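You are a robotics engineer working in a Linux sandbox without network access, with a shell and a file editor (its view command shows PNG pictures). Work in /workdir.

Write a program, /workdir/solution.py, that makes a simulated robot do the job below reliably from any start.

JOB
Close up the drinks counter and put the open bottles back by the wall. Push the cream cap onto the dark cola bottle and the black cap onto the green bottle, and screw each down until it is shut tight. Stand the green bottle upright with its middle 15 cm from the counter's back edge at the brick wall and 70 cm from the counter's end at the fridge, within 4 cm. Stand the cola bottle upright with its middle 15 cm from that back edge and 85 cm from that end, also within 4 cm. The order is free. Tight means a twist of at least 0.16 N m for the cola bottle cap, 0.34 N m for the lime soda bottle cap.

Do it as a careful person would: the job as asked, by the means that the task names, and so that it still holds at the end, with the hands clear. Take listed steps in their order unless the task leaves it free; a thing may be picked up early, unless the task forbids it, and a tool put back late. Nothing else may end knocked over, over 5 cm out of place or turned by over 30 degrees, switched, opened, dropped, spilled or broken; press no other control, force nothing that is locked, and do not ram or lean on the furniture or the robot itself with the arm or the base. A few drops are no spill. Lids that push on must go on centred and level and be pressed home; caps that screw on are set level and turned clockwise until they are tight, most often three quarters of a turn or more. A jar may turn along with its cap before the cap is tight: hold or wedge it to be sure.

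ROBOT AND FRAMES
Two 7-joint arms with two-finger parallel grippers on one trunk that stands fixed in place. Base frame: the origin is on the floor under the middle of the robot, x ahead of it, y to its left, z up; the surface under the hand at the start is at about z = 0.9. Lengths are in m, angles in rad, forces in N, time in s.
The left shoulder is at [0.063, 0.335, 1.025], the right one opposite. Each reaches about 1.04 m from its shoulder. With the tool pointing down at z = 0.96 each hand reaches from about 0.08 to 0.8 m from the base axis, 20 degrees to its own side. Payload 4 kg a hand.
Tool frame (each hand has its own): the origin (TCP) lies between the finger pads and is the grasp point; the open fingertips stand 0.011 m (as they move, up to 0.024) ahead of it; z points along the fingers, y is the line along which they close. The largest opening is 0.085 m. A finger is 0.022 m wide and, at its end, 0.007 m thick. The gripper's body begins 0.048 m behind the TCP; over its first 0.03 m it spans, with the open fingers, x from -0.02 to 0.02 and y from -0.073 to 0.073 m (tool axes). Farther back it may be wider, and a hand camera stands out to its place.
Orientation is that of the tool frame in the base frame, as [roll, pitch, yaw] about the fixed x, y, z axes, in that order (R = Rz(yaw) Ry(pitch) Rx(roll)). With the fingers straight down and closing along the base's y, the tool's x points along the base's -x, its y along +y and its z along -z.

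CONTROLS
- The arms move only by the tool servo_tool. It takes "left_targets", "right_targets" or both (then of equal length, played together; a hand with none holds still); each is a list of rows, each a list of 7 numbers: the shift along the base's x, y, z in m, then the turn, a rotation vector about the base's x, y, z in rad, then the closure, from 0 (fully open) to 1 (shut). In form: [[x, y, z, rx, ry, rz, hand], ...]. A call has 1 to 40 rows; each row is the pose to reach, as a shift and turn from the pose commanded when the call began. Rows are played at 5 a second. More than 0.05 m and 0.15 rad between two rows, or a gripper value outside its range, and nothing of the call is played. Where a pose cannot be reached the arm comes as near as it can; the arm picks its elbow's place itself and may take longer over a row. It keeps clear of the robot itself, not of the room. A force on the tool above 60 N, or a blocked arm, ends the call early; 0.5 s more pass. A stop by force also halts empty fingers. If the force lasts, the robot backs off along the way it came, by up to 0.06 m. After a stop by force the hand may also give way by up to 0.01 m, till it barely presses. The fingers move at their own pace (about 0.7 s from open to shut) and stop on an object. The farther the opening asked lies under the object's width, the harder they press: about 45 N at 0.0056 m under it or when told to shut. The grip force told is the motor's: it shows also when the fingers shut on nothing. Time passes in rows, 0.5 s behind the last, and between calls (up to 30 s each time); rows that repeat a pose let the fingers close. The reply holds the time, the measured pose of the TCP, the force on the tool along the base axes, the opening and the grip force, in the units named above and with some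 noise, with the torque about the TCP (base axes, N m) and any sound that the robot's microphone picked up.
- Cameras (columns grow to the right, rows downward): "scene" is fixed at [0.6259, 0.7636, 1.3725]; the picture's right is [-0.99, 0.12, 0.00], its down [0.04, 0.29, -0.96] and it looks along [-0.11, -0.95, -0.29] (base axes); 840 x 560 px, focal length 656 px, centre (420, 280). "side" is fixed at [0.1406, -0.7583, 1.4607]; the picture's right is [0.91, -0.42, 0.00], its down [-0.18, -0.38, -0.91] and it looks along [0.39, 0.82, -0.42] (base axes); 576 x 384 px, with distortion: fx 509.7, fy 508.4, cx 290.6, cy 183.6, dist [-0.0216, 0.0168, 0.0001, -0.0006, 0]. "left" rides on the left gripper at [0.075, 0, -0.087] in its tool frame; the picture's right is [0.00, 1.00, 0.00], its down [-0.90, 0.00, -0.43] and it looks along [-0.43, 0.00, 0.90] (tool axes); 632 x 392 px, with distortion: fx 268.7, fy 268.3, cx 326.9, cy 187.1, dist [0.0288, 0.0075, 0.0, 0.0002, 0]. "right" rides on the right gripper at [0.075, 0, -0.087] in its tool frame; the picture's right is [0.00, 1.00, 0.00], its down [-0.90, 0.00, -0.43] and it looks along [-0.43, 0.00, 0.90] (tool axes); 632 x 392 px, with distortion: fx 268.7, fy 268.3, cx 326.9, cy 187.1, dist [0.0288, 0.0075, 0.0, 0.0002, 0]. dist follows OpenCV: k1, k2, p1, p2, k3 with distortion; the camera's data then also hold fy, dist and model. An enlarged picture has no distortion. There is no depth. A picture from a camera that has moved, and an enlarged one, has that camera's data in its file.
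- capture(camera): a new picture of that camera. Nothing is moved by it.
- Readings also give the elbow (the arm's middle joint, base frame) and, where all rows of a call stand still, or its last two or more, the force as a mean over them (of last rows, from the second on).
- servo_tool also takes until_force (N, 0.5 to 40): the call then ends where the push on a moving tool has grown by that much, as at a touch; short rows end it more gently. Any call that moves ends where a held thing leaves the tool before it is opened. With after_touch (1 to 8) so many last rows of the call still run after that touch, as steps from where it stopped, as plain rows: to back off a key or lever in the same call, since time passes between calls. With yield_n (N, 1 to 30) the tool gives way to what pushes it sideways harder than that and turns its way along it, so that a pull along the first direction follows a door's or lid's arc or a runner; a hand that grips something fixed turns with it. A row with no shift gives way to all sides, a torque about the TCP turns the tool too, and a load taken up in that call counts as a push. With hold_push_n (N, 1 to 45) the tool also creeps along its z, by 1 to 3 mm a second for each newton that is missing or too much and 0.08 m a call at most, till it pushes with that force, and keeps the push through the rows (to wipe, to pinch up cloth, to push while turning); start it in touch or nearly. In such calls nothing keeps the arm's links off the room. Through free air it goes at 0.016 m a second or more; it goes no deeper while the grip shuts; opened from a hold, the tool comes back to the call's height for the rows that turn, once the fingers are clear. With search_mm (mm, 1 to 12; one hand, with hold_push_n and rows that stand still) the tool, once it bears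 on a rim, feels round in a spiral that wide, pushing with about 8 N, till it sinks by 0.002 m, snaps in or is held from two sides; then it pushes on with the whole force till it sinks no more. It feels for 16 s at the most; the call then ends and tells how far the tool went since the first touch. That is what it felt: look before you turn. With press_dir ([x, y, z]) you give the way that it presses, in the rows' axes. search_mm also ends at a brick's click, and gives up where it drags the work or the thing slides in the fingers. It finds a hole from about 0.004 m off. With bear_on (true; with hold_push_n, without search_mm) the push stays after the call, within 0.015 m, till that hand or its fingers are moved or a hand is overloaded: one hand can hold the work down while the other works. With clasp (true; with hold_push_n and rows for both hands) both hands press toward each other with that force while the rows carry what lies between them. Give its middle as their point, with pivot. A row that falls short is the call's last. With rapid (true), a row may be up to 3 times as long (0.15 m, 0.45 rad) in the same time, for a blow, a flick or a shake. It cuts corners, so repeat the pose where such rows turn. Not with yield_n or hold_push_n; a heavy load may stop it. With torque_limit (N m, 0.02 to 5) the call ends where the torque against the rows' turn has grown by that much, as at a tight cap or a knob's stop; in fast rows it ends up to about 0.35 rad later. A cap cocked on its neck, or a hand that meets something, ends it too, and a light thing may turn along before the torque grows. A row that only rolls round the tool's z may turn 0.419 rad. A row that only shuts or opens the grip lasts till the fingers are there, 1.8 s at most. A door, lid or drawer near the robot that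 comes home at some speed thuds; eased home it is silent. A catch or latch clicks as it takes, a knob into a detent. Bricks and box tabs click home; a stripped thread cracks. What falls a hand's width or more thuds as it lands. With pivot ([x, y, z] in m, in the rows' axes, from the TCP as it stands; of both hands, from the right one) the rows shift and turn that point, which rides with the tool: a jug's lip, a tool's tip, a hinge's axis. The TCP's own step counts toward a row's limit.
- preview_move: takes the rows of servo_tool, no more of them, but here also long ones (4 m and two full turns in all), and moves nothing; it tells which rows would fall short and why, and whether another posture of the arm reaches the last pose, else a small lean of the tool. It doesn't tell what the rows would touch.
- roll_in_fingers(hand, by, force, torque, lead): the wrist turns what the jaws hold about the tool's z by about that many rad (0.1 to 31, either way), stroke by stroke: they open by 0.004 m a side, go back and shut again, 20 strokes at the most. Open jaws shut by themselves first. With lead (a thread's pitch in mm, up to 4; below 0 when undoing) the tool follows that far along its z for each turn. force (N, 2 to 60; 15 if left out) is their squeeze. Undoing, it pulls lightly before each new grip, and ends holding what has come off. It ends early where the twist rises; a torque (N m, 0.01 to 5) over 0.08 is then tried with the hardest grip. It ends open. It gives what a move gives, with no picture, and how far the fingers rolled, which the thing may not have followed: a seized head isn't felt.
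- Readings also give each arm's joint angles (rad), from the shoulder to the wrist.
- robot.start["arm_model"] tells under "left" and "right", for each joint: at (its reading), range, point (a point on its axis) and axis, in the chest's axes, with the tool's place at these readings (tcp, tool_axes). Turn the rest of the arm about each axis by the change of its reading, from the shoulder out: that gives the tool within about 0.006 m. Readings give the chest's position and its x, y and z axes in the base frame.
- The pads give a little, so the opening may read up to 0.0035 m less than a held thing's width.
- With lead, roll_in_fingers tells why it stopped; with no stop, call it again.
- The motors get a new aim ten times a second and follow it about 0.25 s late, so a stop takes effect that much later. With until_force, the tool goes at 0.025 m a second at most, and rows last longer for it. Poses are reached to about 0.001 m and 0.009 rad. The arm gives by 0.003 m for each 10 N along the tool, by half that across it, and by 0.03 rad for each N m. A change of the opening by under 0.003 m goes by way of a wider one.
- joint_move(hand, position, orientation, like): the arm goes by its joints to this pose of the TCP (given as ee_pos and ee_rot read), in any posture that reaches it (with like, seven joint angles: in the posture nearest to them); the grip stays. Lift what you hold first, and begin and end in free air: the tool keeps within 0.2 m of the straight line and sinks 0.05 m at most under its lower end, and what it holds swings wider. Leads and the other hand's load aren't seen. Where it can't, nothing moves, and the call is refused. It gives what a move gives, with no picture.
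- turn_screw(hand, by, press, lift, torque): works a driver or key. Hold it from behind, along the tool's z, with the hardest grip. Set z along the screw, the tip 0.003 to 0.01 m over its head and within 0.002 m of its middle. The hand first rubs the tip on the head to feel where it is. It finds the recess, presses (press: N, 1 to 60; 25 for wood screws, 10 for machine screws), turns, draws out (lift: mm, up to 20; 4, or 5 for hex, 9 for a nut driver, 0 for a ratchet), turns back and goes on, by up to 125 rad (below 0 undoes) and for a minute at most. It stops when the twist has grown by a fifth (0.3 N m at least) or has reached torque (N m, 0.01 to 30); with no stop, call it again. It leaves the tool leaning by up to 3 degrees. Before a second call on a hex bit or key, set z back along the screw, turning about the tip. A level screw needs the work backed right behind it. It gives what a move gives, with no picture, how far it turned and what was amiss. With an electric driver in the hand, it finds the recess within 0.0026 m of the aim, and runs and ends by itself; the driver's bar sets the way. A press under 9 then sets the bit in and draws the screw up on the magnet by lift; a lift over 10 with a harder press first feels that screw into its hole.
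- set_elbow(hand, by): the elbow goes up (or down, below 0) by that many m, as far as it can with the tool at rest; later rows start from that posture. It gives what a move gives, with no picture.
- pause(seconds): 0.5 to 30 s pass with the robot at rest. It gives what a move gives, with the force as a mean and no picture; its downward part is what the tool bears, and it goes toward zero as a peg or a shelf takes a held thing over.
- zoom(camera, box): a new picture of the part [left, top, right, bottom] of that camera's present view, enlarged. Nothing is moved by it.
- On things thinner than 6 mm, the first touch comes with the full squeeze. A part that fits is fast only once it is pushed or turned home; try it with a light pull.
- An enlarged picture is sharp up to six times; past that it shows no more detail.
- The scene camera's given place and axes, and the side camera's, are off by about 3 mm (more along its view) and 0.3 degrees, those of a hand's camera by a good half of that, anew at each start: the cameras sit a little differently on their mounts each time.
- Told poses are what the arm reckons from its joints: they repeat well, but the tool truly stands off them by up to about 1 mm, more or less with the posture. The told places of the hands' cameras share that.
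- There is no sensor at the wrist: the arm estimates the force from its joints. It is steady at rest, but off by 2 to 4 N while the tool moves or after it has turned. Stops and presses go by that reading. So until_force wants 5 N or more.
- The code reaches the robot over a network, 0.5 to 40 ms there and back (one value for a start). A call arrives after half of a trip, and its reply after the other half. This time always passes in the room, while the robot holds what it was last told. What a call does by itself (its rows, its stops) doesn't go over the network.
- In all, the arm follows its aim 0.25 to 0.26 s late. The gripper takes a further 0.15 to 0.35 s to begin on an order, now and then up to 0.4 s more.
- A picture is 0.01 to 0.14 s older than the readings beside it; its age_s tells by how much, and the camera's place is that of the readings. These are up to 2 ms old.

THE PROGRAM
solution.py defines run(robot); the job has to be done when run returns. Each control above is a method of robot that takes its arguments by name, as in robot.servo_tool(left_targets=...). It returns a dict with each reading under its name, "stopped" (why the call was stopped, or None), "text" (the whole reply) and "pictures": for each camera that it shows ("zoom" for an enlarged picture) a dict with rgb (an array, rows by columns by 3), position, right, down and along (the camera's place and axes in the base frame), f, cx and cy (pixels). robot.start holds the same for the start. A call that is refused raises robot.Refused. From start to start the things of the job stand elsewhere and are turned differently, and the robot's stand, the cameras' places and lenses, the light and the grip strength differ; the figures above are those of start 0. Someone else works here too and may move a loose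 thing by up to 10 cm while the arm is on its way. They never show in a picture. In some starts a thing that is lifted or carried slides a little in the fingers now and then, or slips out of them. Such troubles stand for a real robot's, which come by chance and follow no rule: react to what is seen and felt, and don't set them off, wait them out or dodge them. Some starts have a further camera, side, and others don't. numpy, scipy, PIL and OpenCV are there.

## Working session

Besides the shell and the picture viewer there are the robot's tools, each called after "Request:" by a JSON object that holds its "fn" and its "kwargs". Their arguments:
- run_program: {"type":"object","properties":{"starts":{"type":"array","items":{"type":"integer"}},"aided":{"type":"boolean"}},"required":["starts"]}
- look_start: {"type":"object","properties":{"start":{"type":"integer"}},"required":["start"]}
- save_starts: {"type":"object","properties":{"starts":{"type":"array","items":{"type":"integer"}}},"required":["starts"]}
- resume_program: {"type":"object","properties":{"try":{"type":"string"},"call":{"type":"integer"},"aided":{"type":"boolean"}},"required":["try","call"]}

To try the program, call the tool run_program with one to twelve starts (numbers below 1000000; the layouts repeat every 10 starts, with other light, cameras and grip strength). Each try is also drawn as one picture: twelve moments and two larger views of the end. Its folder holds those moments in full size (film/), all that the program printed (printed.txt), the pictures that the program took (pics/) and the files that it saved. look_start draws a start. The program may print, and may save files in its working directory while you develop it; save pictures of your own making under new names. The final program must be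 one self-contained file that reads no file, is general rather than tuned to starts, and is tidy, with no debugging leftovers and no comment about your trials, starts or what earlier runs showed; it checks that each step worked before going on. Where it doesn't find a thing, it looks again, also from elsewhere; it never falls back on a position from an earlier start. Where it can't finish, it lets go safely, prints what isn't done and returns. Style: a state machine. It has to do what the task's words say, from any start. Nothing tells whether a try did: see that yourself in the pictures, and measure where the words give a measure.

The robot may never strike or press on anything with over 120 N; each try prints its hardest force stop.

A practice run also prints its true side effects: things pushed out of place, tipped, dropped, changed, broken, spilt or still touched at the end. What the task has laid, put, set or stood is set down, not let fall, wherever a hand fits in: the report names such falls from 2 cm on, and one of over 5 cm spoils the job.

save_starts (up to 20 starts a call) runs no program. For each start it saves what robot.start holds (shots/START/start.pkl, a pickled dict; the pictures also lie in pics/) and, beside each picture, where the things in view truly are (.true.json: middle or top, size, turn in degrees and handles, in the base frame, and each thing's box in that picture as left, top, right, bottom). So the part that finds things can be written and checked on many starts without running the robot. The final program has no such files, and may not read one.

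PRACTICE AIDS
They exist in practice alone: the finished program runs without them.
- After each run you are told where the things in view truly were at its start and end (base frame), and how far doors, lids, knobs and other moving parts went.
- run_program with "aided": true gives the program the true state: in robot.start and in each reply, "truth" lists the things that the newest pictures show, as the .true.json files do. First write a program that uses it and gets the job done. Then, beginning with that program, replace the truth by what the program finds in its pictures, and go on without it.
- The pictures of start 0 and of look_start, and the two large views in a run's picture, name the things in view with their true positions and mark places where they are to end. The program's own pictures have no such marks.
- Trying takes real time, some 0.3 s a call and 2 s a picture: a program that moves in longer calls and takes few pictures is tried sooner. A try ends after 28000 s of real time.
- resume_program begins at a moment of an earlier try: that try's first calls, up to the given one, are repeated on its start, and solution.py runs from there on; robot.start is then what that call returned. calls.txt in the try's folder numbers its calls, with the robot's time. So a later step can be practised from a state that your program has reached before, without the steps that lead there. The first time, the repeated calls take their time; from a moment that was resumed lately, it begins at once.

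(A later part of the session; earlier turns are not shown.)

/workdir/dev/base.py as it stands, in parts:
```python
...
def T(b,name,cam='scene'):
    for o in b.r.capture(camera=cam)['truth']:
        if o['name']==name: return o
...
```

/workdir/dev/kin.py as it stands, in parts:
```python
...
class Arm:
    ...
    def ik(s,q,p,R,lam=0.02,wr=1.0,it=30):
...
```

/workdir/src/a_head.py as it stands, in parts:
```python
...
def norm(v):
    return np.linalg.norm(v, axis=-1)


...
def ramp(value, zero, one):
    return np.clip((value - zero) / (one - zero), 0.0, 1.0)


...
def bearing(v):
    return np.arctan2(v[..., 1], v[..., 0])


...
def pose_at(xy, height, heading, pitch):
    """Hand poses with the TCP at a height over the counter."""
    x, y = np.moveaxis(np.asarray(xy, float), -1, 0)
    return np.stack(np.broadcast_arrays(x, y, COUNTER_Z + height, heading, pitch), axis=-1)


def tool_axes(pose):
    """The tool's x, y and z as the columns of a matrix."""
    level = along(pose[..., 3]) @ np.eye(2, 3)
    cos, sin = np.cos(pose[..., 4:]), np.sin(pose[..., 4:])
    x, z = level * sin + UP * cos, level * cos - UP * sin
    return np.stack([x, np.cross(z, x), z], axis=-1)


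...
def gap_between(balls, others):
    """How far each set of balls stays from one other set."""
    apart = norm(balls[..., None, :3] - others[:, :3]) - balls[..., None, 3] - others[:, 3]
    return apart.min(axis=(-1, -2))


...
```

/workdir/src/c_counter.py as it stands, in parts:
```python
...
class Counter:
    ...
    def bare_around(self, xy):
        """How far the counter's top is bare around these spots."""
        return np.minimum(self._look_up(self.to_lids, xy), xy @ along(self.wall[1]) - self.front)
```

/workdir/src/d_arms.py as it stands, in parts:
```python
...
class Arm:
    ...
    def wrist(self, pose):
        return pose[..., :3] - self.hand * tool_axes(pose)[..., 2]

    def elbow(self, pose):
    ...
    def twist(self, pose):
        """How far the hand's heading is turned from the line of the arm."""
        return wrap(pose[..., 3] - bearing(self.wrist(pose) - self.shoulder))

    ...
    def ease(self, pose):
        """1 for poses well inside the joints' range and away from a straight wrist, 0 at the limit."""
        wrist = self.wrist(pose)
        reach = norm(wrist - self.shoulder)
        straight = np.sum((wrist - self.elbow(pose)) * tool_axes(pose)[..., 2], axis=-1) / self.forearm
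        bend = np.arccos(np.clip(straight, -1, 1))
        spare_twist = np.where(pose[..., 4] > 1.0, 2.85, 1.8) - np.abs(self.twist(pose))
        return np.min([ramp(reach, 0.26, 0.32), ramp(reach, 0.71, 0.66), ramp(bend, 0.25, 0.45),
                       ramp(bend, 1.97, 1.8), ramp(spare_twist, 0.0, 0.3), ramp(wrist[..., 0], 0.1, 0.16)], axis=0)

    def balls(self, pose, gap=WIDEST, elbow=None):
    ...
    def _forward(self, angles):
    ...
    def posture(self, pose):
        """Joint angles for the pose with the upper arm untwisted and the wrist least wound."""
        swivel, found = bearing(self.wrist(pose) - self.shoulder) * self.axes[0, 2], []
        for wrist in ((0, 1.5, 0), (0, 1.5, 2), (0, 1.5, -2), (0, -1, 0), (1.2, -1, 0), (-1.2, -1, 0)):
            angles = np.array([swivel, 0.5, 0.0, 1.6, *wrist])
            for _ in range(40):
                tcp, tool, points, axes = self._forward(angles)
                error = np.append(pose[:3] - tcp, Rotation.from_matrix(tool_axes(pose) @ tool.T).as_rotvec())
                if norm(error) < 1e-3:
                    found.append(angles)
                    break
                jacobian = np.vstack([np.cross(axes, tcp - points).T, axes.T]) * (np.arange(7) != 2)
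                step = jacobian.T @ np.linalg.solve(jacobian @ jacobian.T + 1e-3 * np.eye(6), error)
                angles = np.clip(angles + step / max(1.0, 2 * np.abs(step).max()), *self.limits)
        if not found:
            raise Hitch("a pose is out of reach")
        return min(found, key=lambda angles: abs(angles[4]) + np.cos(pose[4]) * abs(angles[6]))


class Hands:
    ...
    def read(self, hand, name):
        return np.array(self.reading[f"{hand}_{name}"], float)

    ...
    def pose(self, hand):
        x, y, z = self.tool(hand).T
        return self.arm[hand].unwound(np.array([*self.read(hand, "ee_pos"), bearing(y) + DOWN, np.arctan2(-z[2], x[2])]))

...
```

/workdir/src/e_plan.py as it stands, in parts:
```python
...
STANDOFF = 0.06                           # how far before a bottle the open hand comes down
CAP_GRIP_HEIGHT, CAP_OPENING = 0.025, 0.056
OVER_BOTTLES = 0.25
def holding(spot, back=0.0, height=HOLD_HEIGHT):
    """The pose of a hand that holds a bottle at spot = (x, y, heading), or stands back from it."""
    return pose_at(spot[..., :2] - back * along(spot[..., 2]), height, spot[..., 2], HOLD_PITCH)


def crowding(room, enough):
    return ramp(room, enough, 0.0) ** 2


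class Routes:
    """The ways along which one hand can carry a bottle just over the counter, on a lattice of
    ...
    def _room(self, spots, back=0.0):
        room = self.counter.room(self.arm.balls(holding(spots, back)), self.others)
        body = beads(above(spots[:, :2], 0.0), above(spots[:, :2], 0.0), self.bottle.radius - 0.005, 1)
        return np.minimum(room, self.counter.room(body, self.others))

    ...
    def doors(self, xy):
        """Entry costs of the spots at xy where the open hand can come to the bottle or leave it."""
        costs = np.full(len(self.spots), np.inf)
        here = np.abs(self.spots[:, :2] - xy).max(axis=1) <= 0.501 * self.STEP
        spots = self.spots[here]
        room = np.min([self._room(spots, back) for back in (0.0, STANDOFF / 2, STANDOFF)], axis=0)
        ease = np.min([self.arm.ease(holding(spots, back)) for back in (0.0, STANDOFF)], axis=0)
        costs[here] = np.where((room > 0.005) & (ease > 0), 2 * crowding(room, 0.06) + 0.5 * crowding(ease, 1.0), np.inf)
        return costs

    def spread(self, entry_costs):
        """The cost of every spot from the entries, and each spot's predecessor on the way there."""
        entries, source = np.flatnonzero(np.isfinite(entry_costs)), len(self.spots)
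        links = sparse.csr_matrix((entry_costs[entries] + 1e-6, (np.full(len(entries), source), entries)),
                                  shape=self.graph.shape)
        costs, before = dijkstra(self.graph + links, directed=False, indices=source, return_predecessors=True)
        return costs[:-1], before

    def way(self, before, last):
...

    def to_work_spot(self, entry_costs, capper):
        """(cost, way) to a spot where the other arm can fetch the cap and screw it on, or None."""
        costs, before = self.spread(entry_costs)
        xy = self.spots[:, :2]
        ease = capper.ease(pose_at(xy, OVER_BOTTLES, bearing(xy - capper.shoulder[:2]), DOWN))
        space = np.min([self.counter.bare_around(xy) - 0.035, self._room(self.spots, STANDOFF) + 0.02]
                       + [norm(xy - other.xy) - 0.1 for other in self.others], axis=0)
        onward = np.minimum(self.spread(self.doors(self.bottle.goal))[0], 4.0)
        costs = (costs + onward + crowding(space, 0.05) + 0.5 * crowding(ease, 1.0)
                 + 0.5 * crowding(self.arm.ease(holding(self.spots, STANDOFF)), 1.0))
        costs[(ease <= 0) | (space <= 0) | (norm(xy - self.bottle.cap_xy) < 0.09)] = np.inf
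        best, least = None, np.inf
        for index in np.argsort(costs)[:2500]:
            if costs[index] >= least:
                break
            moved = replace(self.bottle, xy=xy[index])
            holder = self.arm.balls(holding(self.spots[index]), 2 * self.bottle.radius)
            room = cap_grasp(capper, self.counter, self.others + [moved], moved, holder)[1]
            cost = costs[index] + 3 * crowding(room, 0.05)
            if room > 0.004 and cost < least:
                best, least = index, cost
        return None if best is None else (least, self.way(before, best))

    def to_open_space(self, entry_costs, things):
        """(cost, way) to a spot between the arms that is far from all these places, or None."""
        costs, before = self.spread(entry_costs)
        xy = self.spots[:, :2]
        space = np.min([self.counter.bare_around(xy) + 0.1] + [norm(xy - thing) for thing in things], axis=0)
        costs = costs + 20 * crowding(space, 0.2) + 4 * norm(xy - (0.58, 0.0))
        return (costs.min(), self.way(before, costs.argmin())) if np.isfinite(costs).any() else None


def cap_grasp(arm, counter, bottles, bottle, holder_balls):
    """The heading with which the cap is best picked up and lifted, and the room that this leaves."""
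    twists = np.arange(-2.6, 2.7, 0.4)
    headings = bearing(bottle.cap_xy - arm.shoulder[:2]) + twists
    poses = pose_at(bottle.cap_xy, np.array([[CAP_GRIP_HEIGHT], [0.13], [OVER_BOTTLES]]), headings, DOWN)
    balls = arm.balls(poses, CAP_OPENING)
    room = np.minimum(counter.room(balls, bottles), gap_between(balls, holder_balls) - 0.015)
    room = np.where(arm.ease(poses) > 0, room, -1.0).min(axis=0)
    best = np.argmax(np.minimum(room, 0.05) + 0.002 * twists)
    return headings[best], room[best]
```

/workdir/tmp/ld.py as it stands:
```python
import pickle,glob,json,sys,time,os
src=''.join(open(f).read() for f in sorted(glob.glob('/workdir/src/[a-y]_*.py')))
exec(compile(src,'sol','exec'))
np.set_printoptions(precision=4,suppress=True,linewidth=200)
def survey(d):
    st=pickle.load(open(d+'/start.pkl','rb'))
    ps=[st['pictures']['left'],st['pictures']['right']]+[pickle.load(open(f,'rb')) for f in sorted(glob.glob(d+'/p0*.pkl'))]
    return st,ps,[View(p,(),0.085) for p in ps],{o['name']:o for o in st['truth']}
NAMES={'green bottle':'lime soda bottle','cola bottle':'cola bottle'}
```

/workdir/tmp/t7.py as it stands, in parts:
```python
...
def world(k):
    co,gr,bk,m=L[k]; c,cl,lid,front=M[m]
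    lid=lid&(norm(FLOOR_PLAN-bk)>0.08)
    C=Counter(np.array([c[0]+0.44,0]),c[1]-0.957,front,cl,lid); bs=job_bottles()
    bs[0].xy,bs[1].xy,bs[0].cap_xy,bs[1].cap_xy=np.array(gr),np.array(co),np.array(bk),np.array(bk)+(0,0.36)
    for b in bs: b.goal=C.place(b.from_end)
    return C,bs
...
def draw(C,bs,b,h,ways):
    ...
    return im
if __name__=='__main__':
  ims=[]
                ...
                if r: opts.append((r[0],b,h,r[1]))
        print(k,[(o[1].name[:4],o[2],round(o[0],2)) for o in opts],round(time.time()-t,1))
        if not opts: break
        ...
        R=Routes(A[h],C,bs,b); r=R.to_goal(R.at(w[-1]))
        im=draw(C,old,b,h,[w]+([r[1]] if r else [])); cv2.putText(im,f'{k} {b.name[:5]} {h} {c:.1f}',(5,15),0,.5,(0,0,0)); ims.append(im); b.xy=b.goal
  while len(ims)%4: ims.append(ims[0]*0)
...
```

View /workdir/tmp/a.png

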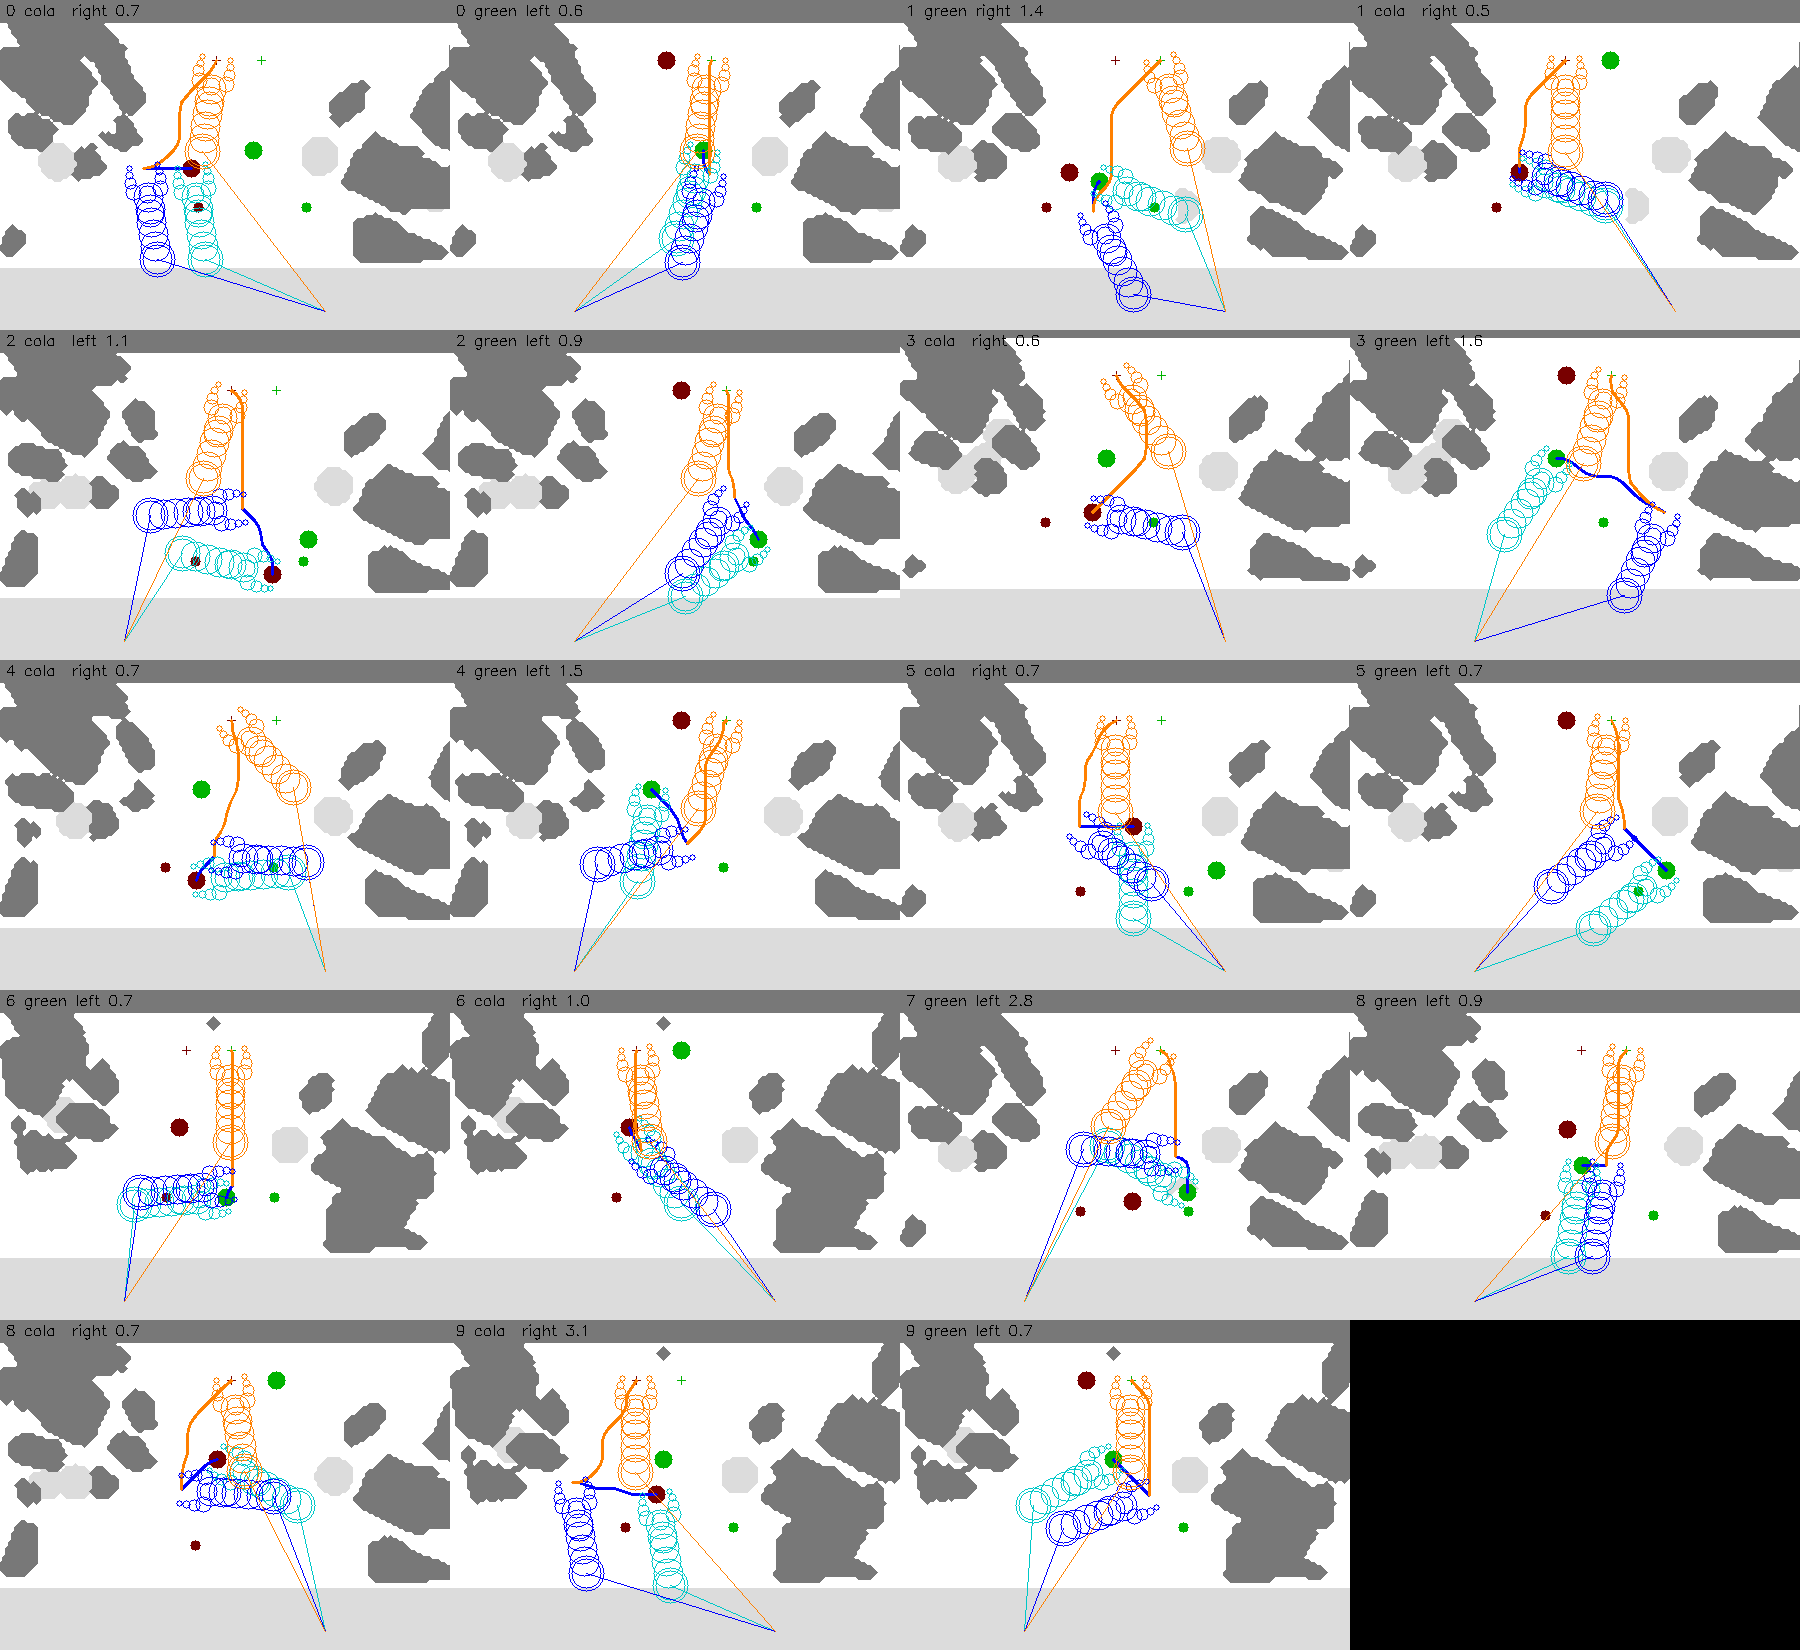

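```bash
cd /workdir && python3 - <<'E'
s=open('src/d_arms.py').read()
s=s.replace('''        spare_twist = np.where(pose[..., 4] > 1.0, 2.85, 1.8) - np.abs(self.twist(pose))
        return np.min([ramp(reach, 0.26, 0.32), ramp(reach, 0.71, 0.66), ramp(bend, 0.25, 0.45),
                       ramp(bend, 1.97, 1.8), ramp(spare_twist, 0.0, 0.3), ramp(wrist[..., 0], 0.1, 0.16)], axis=0)
''','''        spare_twist = np.where(pose[..., 4] > 1.0, 2.9, 2.4) - np.abs(self.twist(pose))
        off_other_shoulder = norm(wrist[..., :2] - self.shoulder[:2] * (1, -1))
        return np.min([ramp(reach, 0.26, 0.31), ramp(reach, 0.71, 0.66), ramp(bend, 0.25, 0.45),
                       ramp(bend, 1.99, 1.85), ramp(spare_twist, 0.0, 0.3), ramp(wrist[..., 0], 0.1, 0.16),
                       ramp(off_other_shoulder, 0.2, 0.3)], axis=0)
''')
s=s.replace("(0, -1, 0), (1.2, -1, 0), (-1.2, -1, 0))","(0, -1, 0), (1.5, -1.3, 0), (-1.5, -1.3, 0))")
open('src/d_arms.py','w').write(s)
s=open('src/e_plan.py').read()
s=s.replace('''def crowding(''','''def hovering(arm, spot):
    """The pose, clear over the bottles, from which the open hand comes down before the spot."""
    dipped = holding(spot, STANDOFF, 0.3)
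    raised = dipped - (0, 0, 0, 0, 0.17)
    return np.where((arm.ease(dipped) >= arm.ease(raised))[..., None], dipped, raised)


def crowding(''')
s=s.replace('''        ease = np.min([self.arm.ease(holding(spots, back)) for back in (0.0, STANDOFF)], axis=0)
''','''        ease = self.arm.ease(np.array([holding(spots), holding(spots, STANDOFF), hovering(self.arm, spots)])).min(axis=0)
''')
old=s[s.index("    def to_work_spot"):s.index("    def to_open_space")]
s=s.replace(old,'''    def to_work_spot(self, entry_costs, capper):
        """(cost, way) to a spot where the other arm can fetch the cap and screw it on, or None."""
        cap_xy, xy = self.bottle.cap_xy, self.spots[:, :2]
        most_room = cap_grasp(capper, self.counter, self.others, cap_xy)[1]
        if most_room <= 0.004:
            return None
        costs, before = self.spread(entry_costs)
        holders = self.arm.balls(holding(self.spots), 2 * self.bottle.radius)
        ease = capper.ease(pose_at(xy, OVER_BOTTLES + 0.01, bearing(xy - capper.shoulder[:2]), DOWN))
        space = np.min([self.counter.bare_around(xy) - 0.035, self._room(self.spots, STANDOFF) - 0.005,
                        norm(holders[..., :2] - cap_xy).min(axis=1) - 0.085, norm(xy - cap_xy) - 0.09]
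                       + [norm(xy - other.xy) - 0.1 for other in self.others], axis=0)
        onward = np.minimum(self.spread(self.doors(self.bottle.goal))[0], 4.0)
        costs = (costs + onward + crowding(space, 0.05) + 0.5 * crowding(ease, 1.0)
                 + 0.5 * crowding(self.arm.ease(holding(self.spots, STANDOFF)), 1.0))
        costs[(ease <= 0) | (space <= 0)] = np.inf
        best, least = None, np.inf
        for index in np.argsort(costs)[:500]:
            if costs[index] + 3 * crowding(most_room, 0.05) >= least:
                break
            bottles = self.others + [replace(self.bottle, xy=xy[index])]
            room = cap_grasp(capper, self.counter, bottles, cap_xy, holders[index])[1]
            cost = costs[index] + 3 * crowding(room, 0.05)
            if room > 0.004 and cost < least:
                best, least = index, cost
        return None if best is None else (least, self.way(before, best))

''')
old=s[s.index("def cap_grasp"):]
s=s.replace(old,'''def cap_grasp(arm, counter, bottles, cap_xy, holder_balls=None):
    """The heading with which a cap is best picked up and lifted, and the room that this leaves."""
    twists = np.arange(-2.6, 2.7, 0.4)
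    headings = bearing(cap_xy - arm.shoulder[:2]) + twists
    poses = pose_at(cap_xy, np.array([[CAP_GRIP_HEIGHT], [0.13], [OVER_BOTTLES]]), headings, DOWN)
    balls = arm.balls(poses, CAP_OPENING)
    room = counter.room(balls, bottles)
    if holder_balls is not None:
        room = np.minimum(room, gap_between(balls, holder_balls) - 0.015)
    room = np.where(arm.ease(poses) > 0, room, -1.0).min(axis=0)
    best = np.argmax(np.minimum(room, 0.05) + 0.002 * twists)
    return headings[best], room[best]

''')
open('src/e_plan.py','w').write(s)
E
cat >> tmp/t7.py <<'E'
E
python3 - <<'E'
s=open('/workdir/tmp/t7.py').read()
s=s.replace("if __name__=='__main__':",'''def ik(a,q,pose):
    for _ in range(30):
        p,R,P,Ax=a._forward(q); e=np.r_[pose[:3]-p,Rotation.from_matrix(tool_axes(pose)@R.T).as_rotvec()]
        if norm(e)<2e-4: break
        J=np.vstack([np.cross(Ax,p-P).T,Ax.T]); q=np.clip(q+J.T@np.linalg.solve(J@J.T+4e-4*np.eye(6),e),*a.limits)
    return q,norm(e)
def jl(a,q0,q1):
    lo=9;pts=[]
    for q in np.linspace(q0,q1,20):
        p,R,P,_=a._forward(q); pts+=[p+R@v for v in ([0,.055,.01],[0,-.055,.01],[.11,0,-.1],[0,.075,-.07],[0,-.075,-.07])]+[P[5]-.05*UP]
    pts=np.array(pts); hi=pts[pts[:,2]>1.42]
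    return f'zmin {pts[:,2].min():.2f} xhi {hi[:,0].max():.2f} y {np.abs(pts[:,1]).max():.2f}'
def sim(h,ways):
    a=A[h]; w=np.vstack(ways); P=[hovering(a,w[0]),holding(w[0],STANDOFF),*holding(w),holding(w[-1],STANDOFF),hovering(a,w[-1])]
    q0=q=a.posture(P[0]); dev=0; mar=9; err=0
    for u,v in zip(P[:-1],P[1:]):
        for p in np.linspace(u,v,int(norm(v-u)/0.02)+2)[1:]:
            q,e=ik(a,q,p); err=max(err,e); dev=max(dev,norm(a._forward(q)[2][3]-a.elbow(p))); mar=min(mar,(q-a.limits[0]).min(),(a.limits[1]-q).min())
    pk=a.posture(np.array([0.2,0.56*SIDE[h],1.24,SIDE[h]*0.5,DOWN]))
    print('    dev %.3f margin %.2f err %.4f'%(dev,mar,err),jl(a,pk,q0),'|',jl(a,q,pk))
if __name__=='__main__':''').replace("        im=draw(C,old","        sim(h,[w]+([r[1]] if r else []))\n        im=draw(C,old").replace("round(o[0],2)","float(round(o[0],2))")
open('/workdir/tmp/t7.py','w').write(s)
E
python3 tmp/t7.py
```

```text
0 [('gree', 'left', 0.84), ('cola', 'left', 1.32), ('cola', 'right', 1.07)] 1.4
    dev 0.019 margin 0.40 err 0.0002 zmin 1.19 xhi 0.32 y 0.63 | zmin 1.13 xhi 0.83 y 0.66
0 [('cola', 'left', 1.3), ('cola', 'right', 0.71)] 1.5
    dev 0.090 margin 0.29 err 0.0002 zmin 1.19 xhi 0.89 y 0.86 | zmin 1.19 xhi 0.40 y 0.65
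1 [('gree', 'left', 1.66), ('gree', 'right', 1.36)] 1.3
    dev 0.093 margin 0.16 err 0.0002 zmin 1.18 xhi 0.28 y 0.75 | zmin 1.13 xhi 0.31 y 0.70
1 [('cola', 'right', 0.58)] 0.5
    dev 0.140 margin 0.32 err 0.0002 zmin 1.16 xhi 0.30 y 0.68 | zmin 1.19 xhi 0.40 y 0.65
2 [('gree', 'left', 1.14), ('cola', 'left', 1.38)] 1.7
    dev 0.033 margin 0.48 err 0.0002 zmin 1.19 xhi 0.89 y 0.81 | zmin 1.13 xhi 0.37 y 0.71
2 [('cola', 'left', 1.41)] 1.6
    dev 0.046 margin 0.29 err 0.0002 zmin 1.19 xhi 0.29 y 0.76 | zmin 1.13 xhi 0.36 y 0.68
3 [('gree', 'left', 4.56), ('cola', 'right', 0.62)] 1.0
    dev 0.013 margin 0.22 err 0.0002 zmin 1.18 xhi 0.29 y 0.74 | zmin 1.13 xhi 0.36 y 0.76
3 [('gree', 'left', 1.62)] 0.5
    dev 0.058 margin 0.22 err 0.0002 zmin 1.19 xhi 0.30 y 0.80 | zmin 1.13 xhi 0.41 y 0.68
4 [('gree', 'left', 2.91), ('cola', 'right', 0.65)] 1.0
    dev 0.019 margin 0.31 err 0.0002 zmin 1.19 xhi 0.28 y 0.79 | zmin 1.19 xhi 0.77 y 0.82
4 [('gree', 'left', 1.57)] 0.8
    dev 0.078 margin 0.22 err 0.0002 zmin 1.18 xhi 0.30 y 0.63 | zmin 1.13 xhi 0.38 y 0.67
5 [('gree', 'left', 0.99), ('cola', 'left', 2.23), ('cola', 'right', 0.78)] 2.8
    dev 0.119 margin 0.26 err 0.0002 zmin 1.19 xhi 0.32 y 0.63 | zmin 1.19 xhi 0.40 y 0.65
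5 [('gree', 'left', 0.7)] 0.7
    dev 0.203 margin 0.36 err 0.0002 zmin 1.15 xhi 0.32 y 0.65 | zmin 1.10 xhi 0.33 y 0.68
6 [('gree', 'left', 0.69), ('cola', 'right', 4.54)] 1.4
    dev 0.039 margin 0.26 err 0.0002 zmin 1.19 xhi 0.27 y 0.82 | zmin 1.19 xhi 0.79 y 0.65
6 [('cola', 'right', 1.14)] 0.8
    dev 0.031 margin 0.33 err 0.0002 zmin 1.19 xhi 0.37 y 0.64 | zmin 1.13 xhi 0.42 y 0.66
7 [('gree', 'left', 1.8)] 1.4
    dev 0.044 margin 0.18 err 0.0002 zmin 1.13 xhi 0.91 y 0.83 | zmin 1.13 xhi 0.36 y 0.73
7 [] 0.8
8 [('gree', 'left', 0.93), ('cola', 'left', 3.98), ('cola', 'right', 2.54)] 2.9
    dev 0.025 margin 0.22 err 0.0002 zmin 1.19 xhi 0.32 y 0.63 | zmin 1.13 xhi 0.43 y 0.66
8 [('cola', 'left', 1.54), ('cola', 'right', 0.74)] 2.2
    dev 0.058 margin 0.49 err 0.0002 zmin 1.19 xhi 0.31 y 0.78 | zmin 1.13 xhi 0.36 y 0.67
9 [('gree', 'left', 4.29), ('cola', 'right', 3.35)] 1.4
    dev 0.041 margin 0.19 err 0.0002 zmin 1.19 xhi 0.32 y 0.63 | zmin 1.13 xhi 0.84 y 0.66
9 [('gree', 'left', 0.76)] 0.8
    dev 0.063 margin 0.31 err 0.0002 zmin 1.19 xhi 0.30 y 0.81 | zmin 1.19 xhi 0.40 y 0.65
```

View /workdir/tmp/a.png

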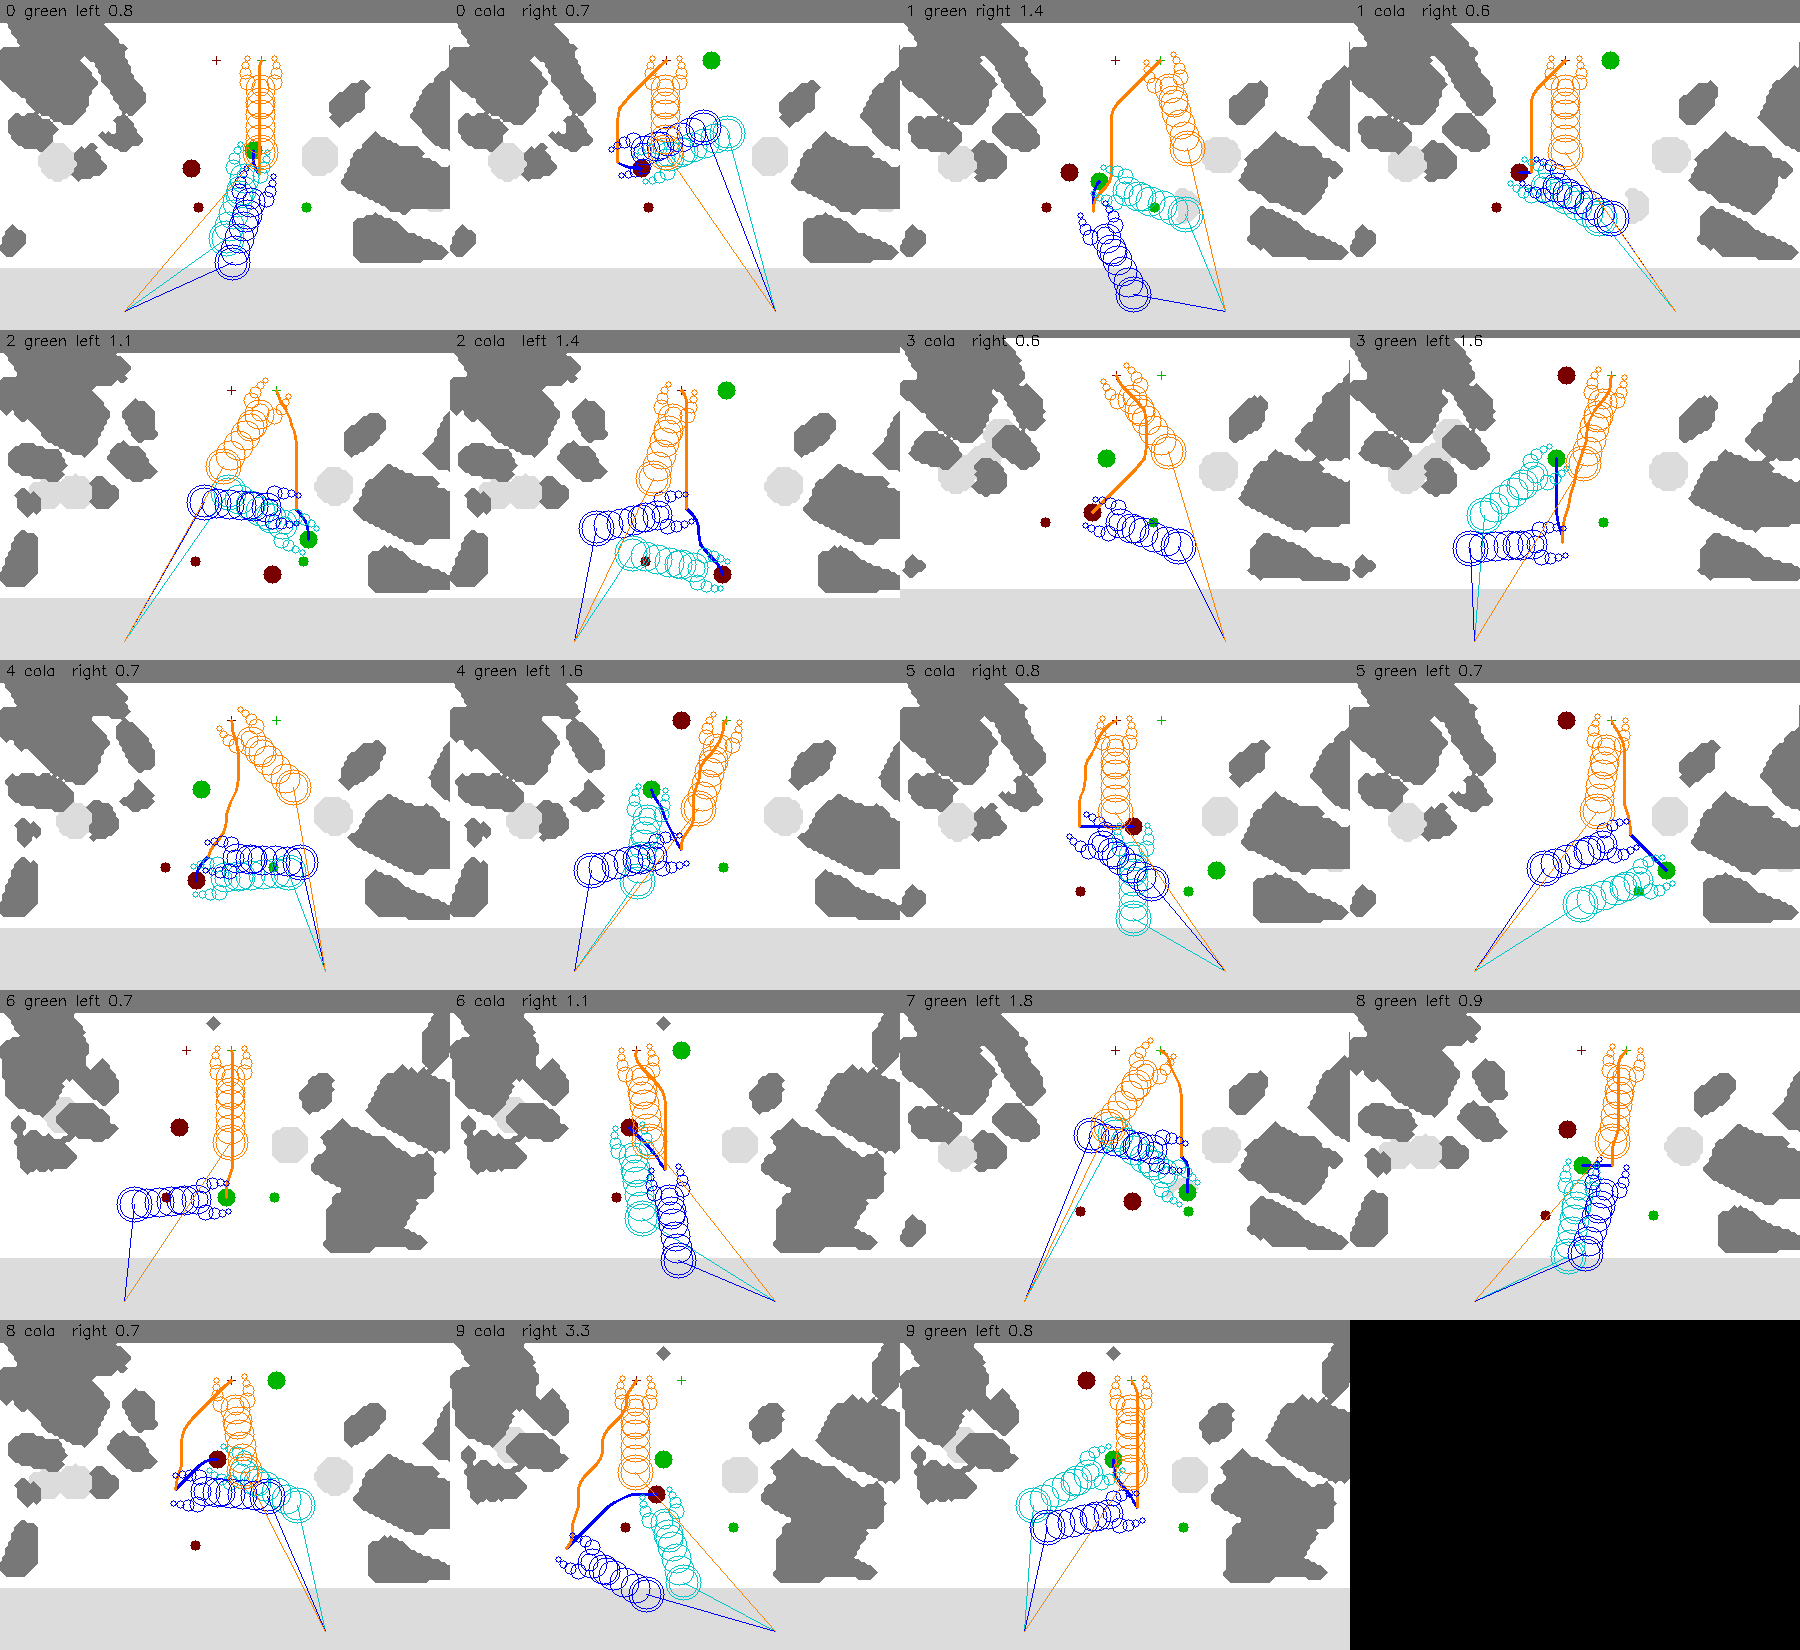

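```bash
cd /workdir && cat > tmp/t8.py <<'E'
__name__='x'
exec(open('tmp/t7.py').read())
C,bs=world(7); bs[0].xy=bs[0].goal; bs[0].cap_xy=None; b=bs[1]
for h in HANDS:
    R=Routes(A[h],C,bs,b); d=R.doors(b.xy); print(h,R.spots[np.isfinite(d)][:,2],d[np.isfinite(d)],cap_grasp(A[OTHER[h]],C,R.others,b.cap_xy))
    s=np.array([[*b.xy,t] for t in np.arange(-2.4,2.41,0.15)]); a=A[h]
    print(np.c_[s[:,2],a.ease(holding(s)),a.ease(holding(s,.06)),a.ease(hovering(a,s)),a.twist(holding(s,.06)),a.wrist(holding(s,.06)),R._room(s,.06)].round(2))
E
python3 tmp/t8.py
```

```text
left [-1.95 -1.8  -1.65 -1.5 ] [1.3676 0.4131 0.     0.0035] (np.float64(3.618108712529389), np.float64(-1.0))
[[-2.4   0.89  0.29  0.   -2.22  0.66  0.22  1.01 -0.  ]
 [-2.25  1.    0.94  0.   -2.12  0.62  0.26  1.01 -0.03]
 [-2.1   1.    1.    0.57 -2.02  0.58  0.29  1.01 -0.03]
 [-1.95  1.    1.    1.   -1.91  0.53  0.32  1.01  0.01]
 [-1.8   1.    1.    1.   -1.79  0.48  0.33  1.01  0.03]
 [-1.65  1.    1.    1.   -1.67  0.42  0.34  1.01  0.07]
 [-1.5   1.    0.92  1.   -1.52  0.37  0.34  1.01  0.11]
 [-1.35  0.23  0.    1.   -1.34  0.31  0.33  1.01  0.12]
 [-1.2   0.    0.    0.62 -1.11  0.26  0.32  1.01  0.13]
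 [-1.05  0.    0.    0.05 -0.77  0.21  0.29  1.01  0.14]
 [-0.9   0.    0.    0.   -0.28  0.17  0.26  1.01  0.23]
 [-0.75  0.    0.    0.    0.31  0.13  0.22  1.01  0.31]
 [-0.6   0.    0.    0.    0.79  0.09  0.18  1.01  0.33]
 [-0.45  0.    0.    0.    1.12  0.06  0.13  1.01  0.34]
 [-0.3   0.01  0.    0.    1.35  0.04  0.08  1.01  0.34]
 [-0.15  0.    0.    0.    1.52  0.03  0.03  1.01  0.33]
 [-0.    0.    0.    0.    1.67  0.03 -0.03  1.01  0.31]
 [ 0.15  0.    0.    0.    1.8   0.03 -0.08  1.01  0.29]
 [ 0.3   0.01  0.    0.    1.91  0.04 -0.13  1.01  0.27]
 [ 0.45  0.    0.    0.    2.02  0.06 -0.19  1.01  0.26]
 [ 0.6   0.    0.    0.    2.12  0.09 -0.23  1.01  0.21]
 [ 0.75  0.    0.    0.    2.22  0.13 -0.28  1.01  0.16]
 [ 0.9   0.    0.    0.    2.31  0.17 -0.31  1.01  0.1 ]
 [ 1.05  0.    0.    0.    2.41  0.21 -0.34  1.01  0.05]
 [ 1.2   0.    0.    0.    2.5   0.26 -0.37  1.01 -0.  ]
 [ 1.35  0.    0.    0.    2.59  0.31 -0.38  1.01 -0.03]
 [ 1.5   0.    0.    0.    2.67  0.37 -0.39  1.01 -0.03]
 [ 1.65  0.    0.    0.    2.76  0.42 -0.39  1.01 -0.01]
 [ 1.8   0.    0.    0.    2.85  0.48 -0.38  1.01 -0.05]
 [ 1.95  0.    0.    0.    2.93  0.53 -0.37  1.01 -0.04]
 [ 2.1   0.    0.    0.    3.02  0.58 -0.34  1.01 -0.  ]
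 [ 2.25  0.    0.    0.    3.11  0.62 -0.31  1.01  0.03]
 [ 2.4   0.    0.    0.   -3.09  0.66 -0.27  1.01  0.03]]
right [] [] (np.float64(2.0470273729275994), np.float64(0.21598628155089905))
[[-2.4   0.    0.    0.    3.14  0.66  0.22  1.01  0.01]
 [-2.25  0.    0.    0.   -3.06  0.62  0.26  1.01 -0.03]
 [-2.1   0.    0.    0.   -2.98  0.58  0.29  1.01 -0.03]
 [-1.95  0.    0.    0.   -2.9   0.53  0.32  1.01  0.01]
 [-1.8   0.    0.    0.   -2.81  0.48  0.33  1.01  0.03]
 [-1.65  0.    0.    0.   -2.73  0.42  0.34  1.01  0.07]
 [-1.5   0.    0.    0.   -2.65  0.37  0.34  1.01  0.11]
 [-1.35  0.    0.    0.   -2.56  0.31  0.33  1.01  0.16]
 [-1.2   0.    0.    0.   -2.48  0.26  0.32  1.01  0.17]
 [-1.05  0.    0.    0.   -2.39  0.21  0.29  1.01  0.17]
 [-0.9   0.    0.    0.   -2.3   0.17  0.26  1.01  0.17]
 [-0.75  0.    0.    0.   -2.21  0.13  0.22  1.01  0.17]
 [-0.6   0.02  0.    0.   -2.12  0.09  0.18  1.01  0.17]
 [-0.45  0.29  0.    0.   -2.02  0.06  0.13  1.01  0.17]
 [-0.3   0.01  0.    0.   -1.92  0.04  0.08  1.01  0.17]
 [-0.15  0.    0.    0.   -1.81  0.03  0.03  1.01  0.17]
 [-0.    0.    0.    0.   -1.69  0.03 -0.03  1.01  0.17]
 [ 0.15  0.    0.    0.   -1.55  0.03 -0.08  1.01  0.17]
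 [ 0.3   0.    0.    0.   -1.37  0.04 -0.13  1.01  0.17]
 [ 0.45  0.    0.    0.   -1.12  0.06 -0.19  1.01  0.17]
 [ 0.6   0.    0.    0.   -0.7   0.09 -0.23  1.01  0.17]
 [ 0.75  0.    0.    0.   -0.    0.13 -0.28  1.01  0.15]
 [ 0.9   0.    0.    0.    0.7   0.17 -0.31  1.01  0.06]
 [ 1.05  0.    0.    0.    1.12  0.21 -0.34  1.01 -0.  ]
 [ 1.2   0.    0.    0.64  1.37  0.26 -0.37  1.01 -0.03]
 [ 1.35  0.08  0.    1.    1.55  0.31 -0.38  1.01 -0.03]
 [ 1.5   0.99  1.    1.    1.69  0.37 -0.39  1.01 -0.03]
 [ 1.65  1.    1.    1.    1.81  0.42 -0.39  1.01 -0.02]
 [ 1.8   1.    1.    1.    1.92  0.48 -0.38  1.01 -0.05]
 [ 1.95  1.    1.    0.74  2.02  0.53 -0.37  1.01 -0.04]
 [ 2.1   1.    0.94  0.    2.12  0.58 -0.34  1.01 -0.02]
 [ 2.25  0.94  0.63  0.    2.21  0.62 -0.31  1.01  0.  ]
 [ 2.4   0.6   0.01  0.    2.3   0.66 -0.27  1.01  0.03]]
```

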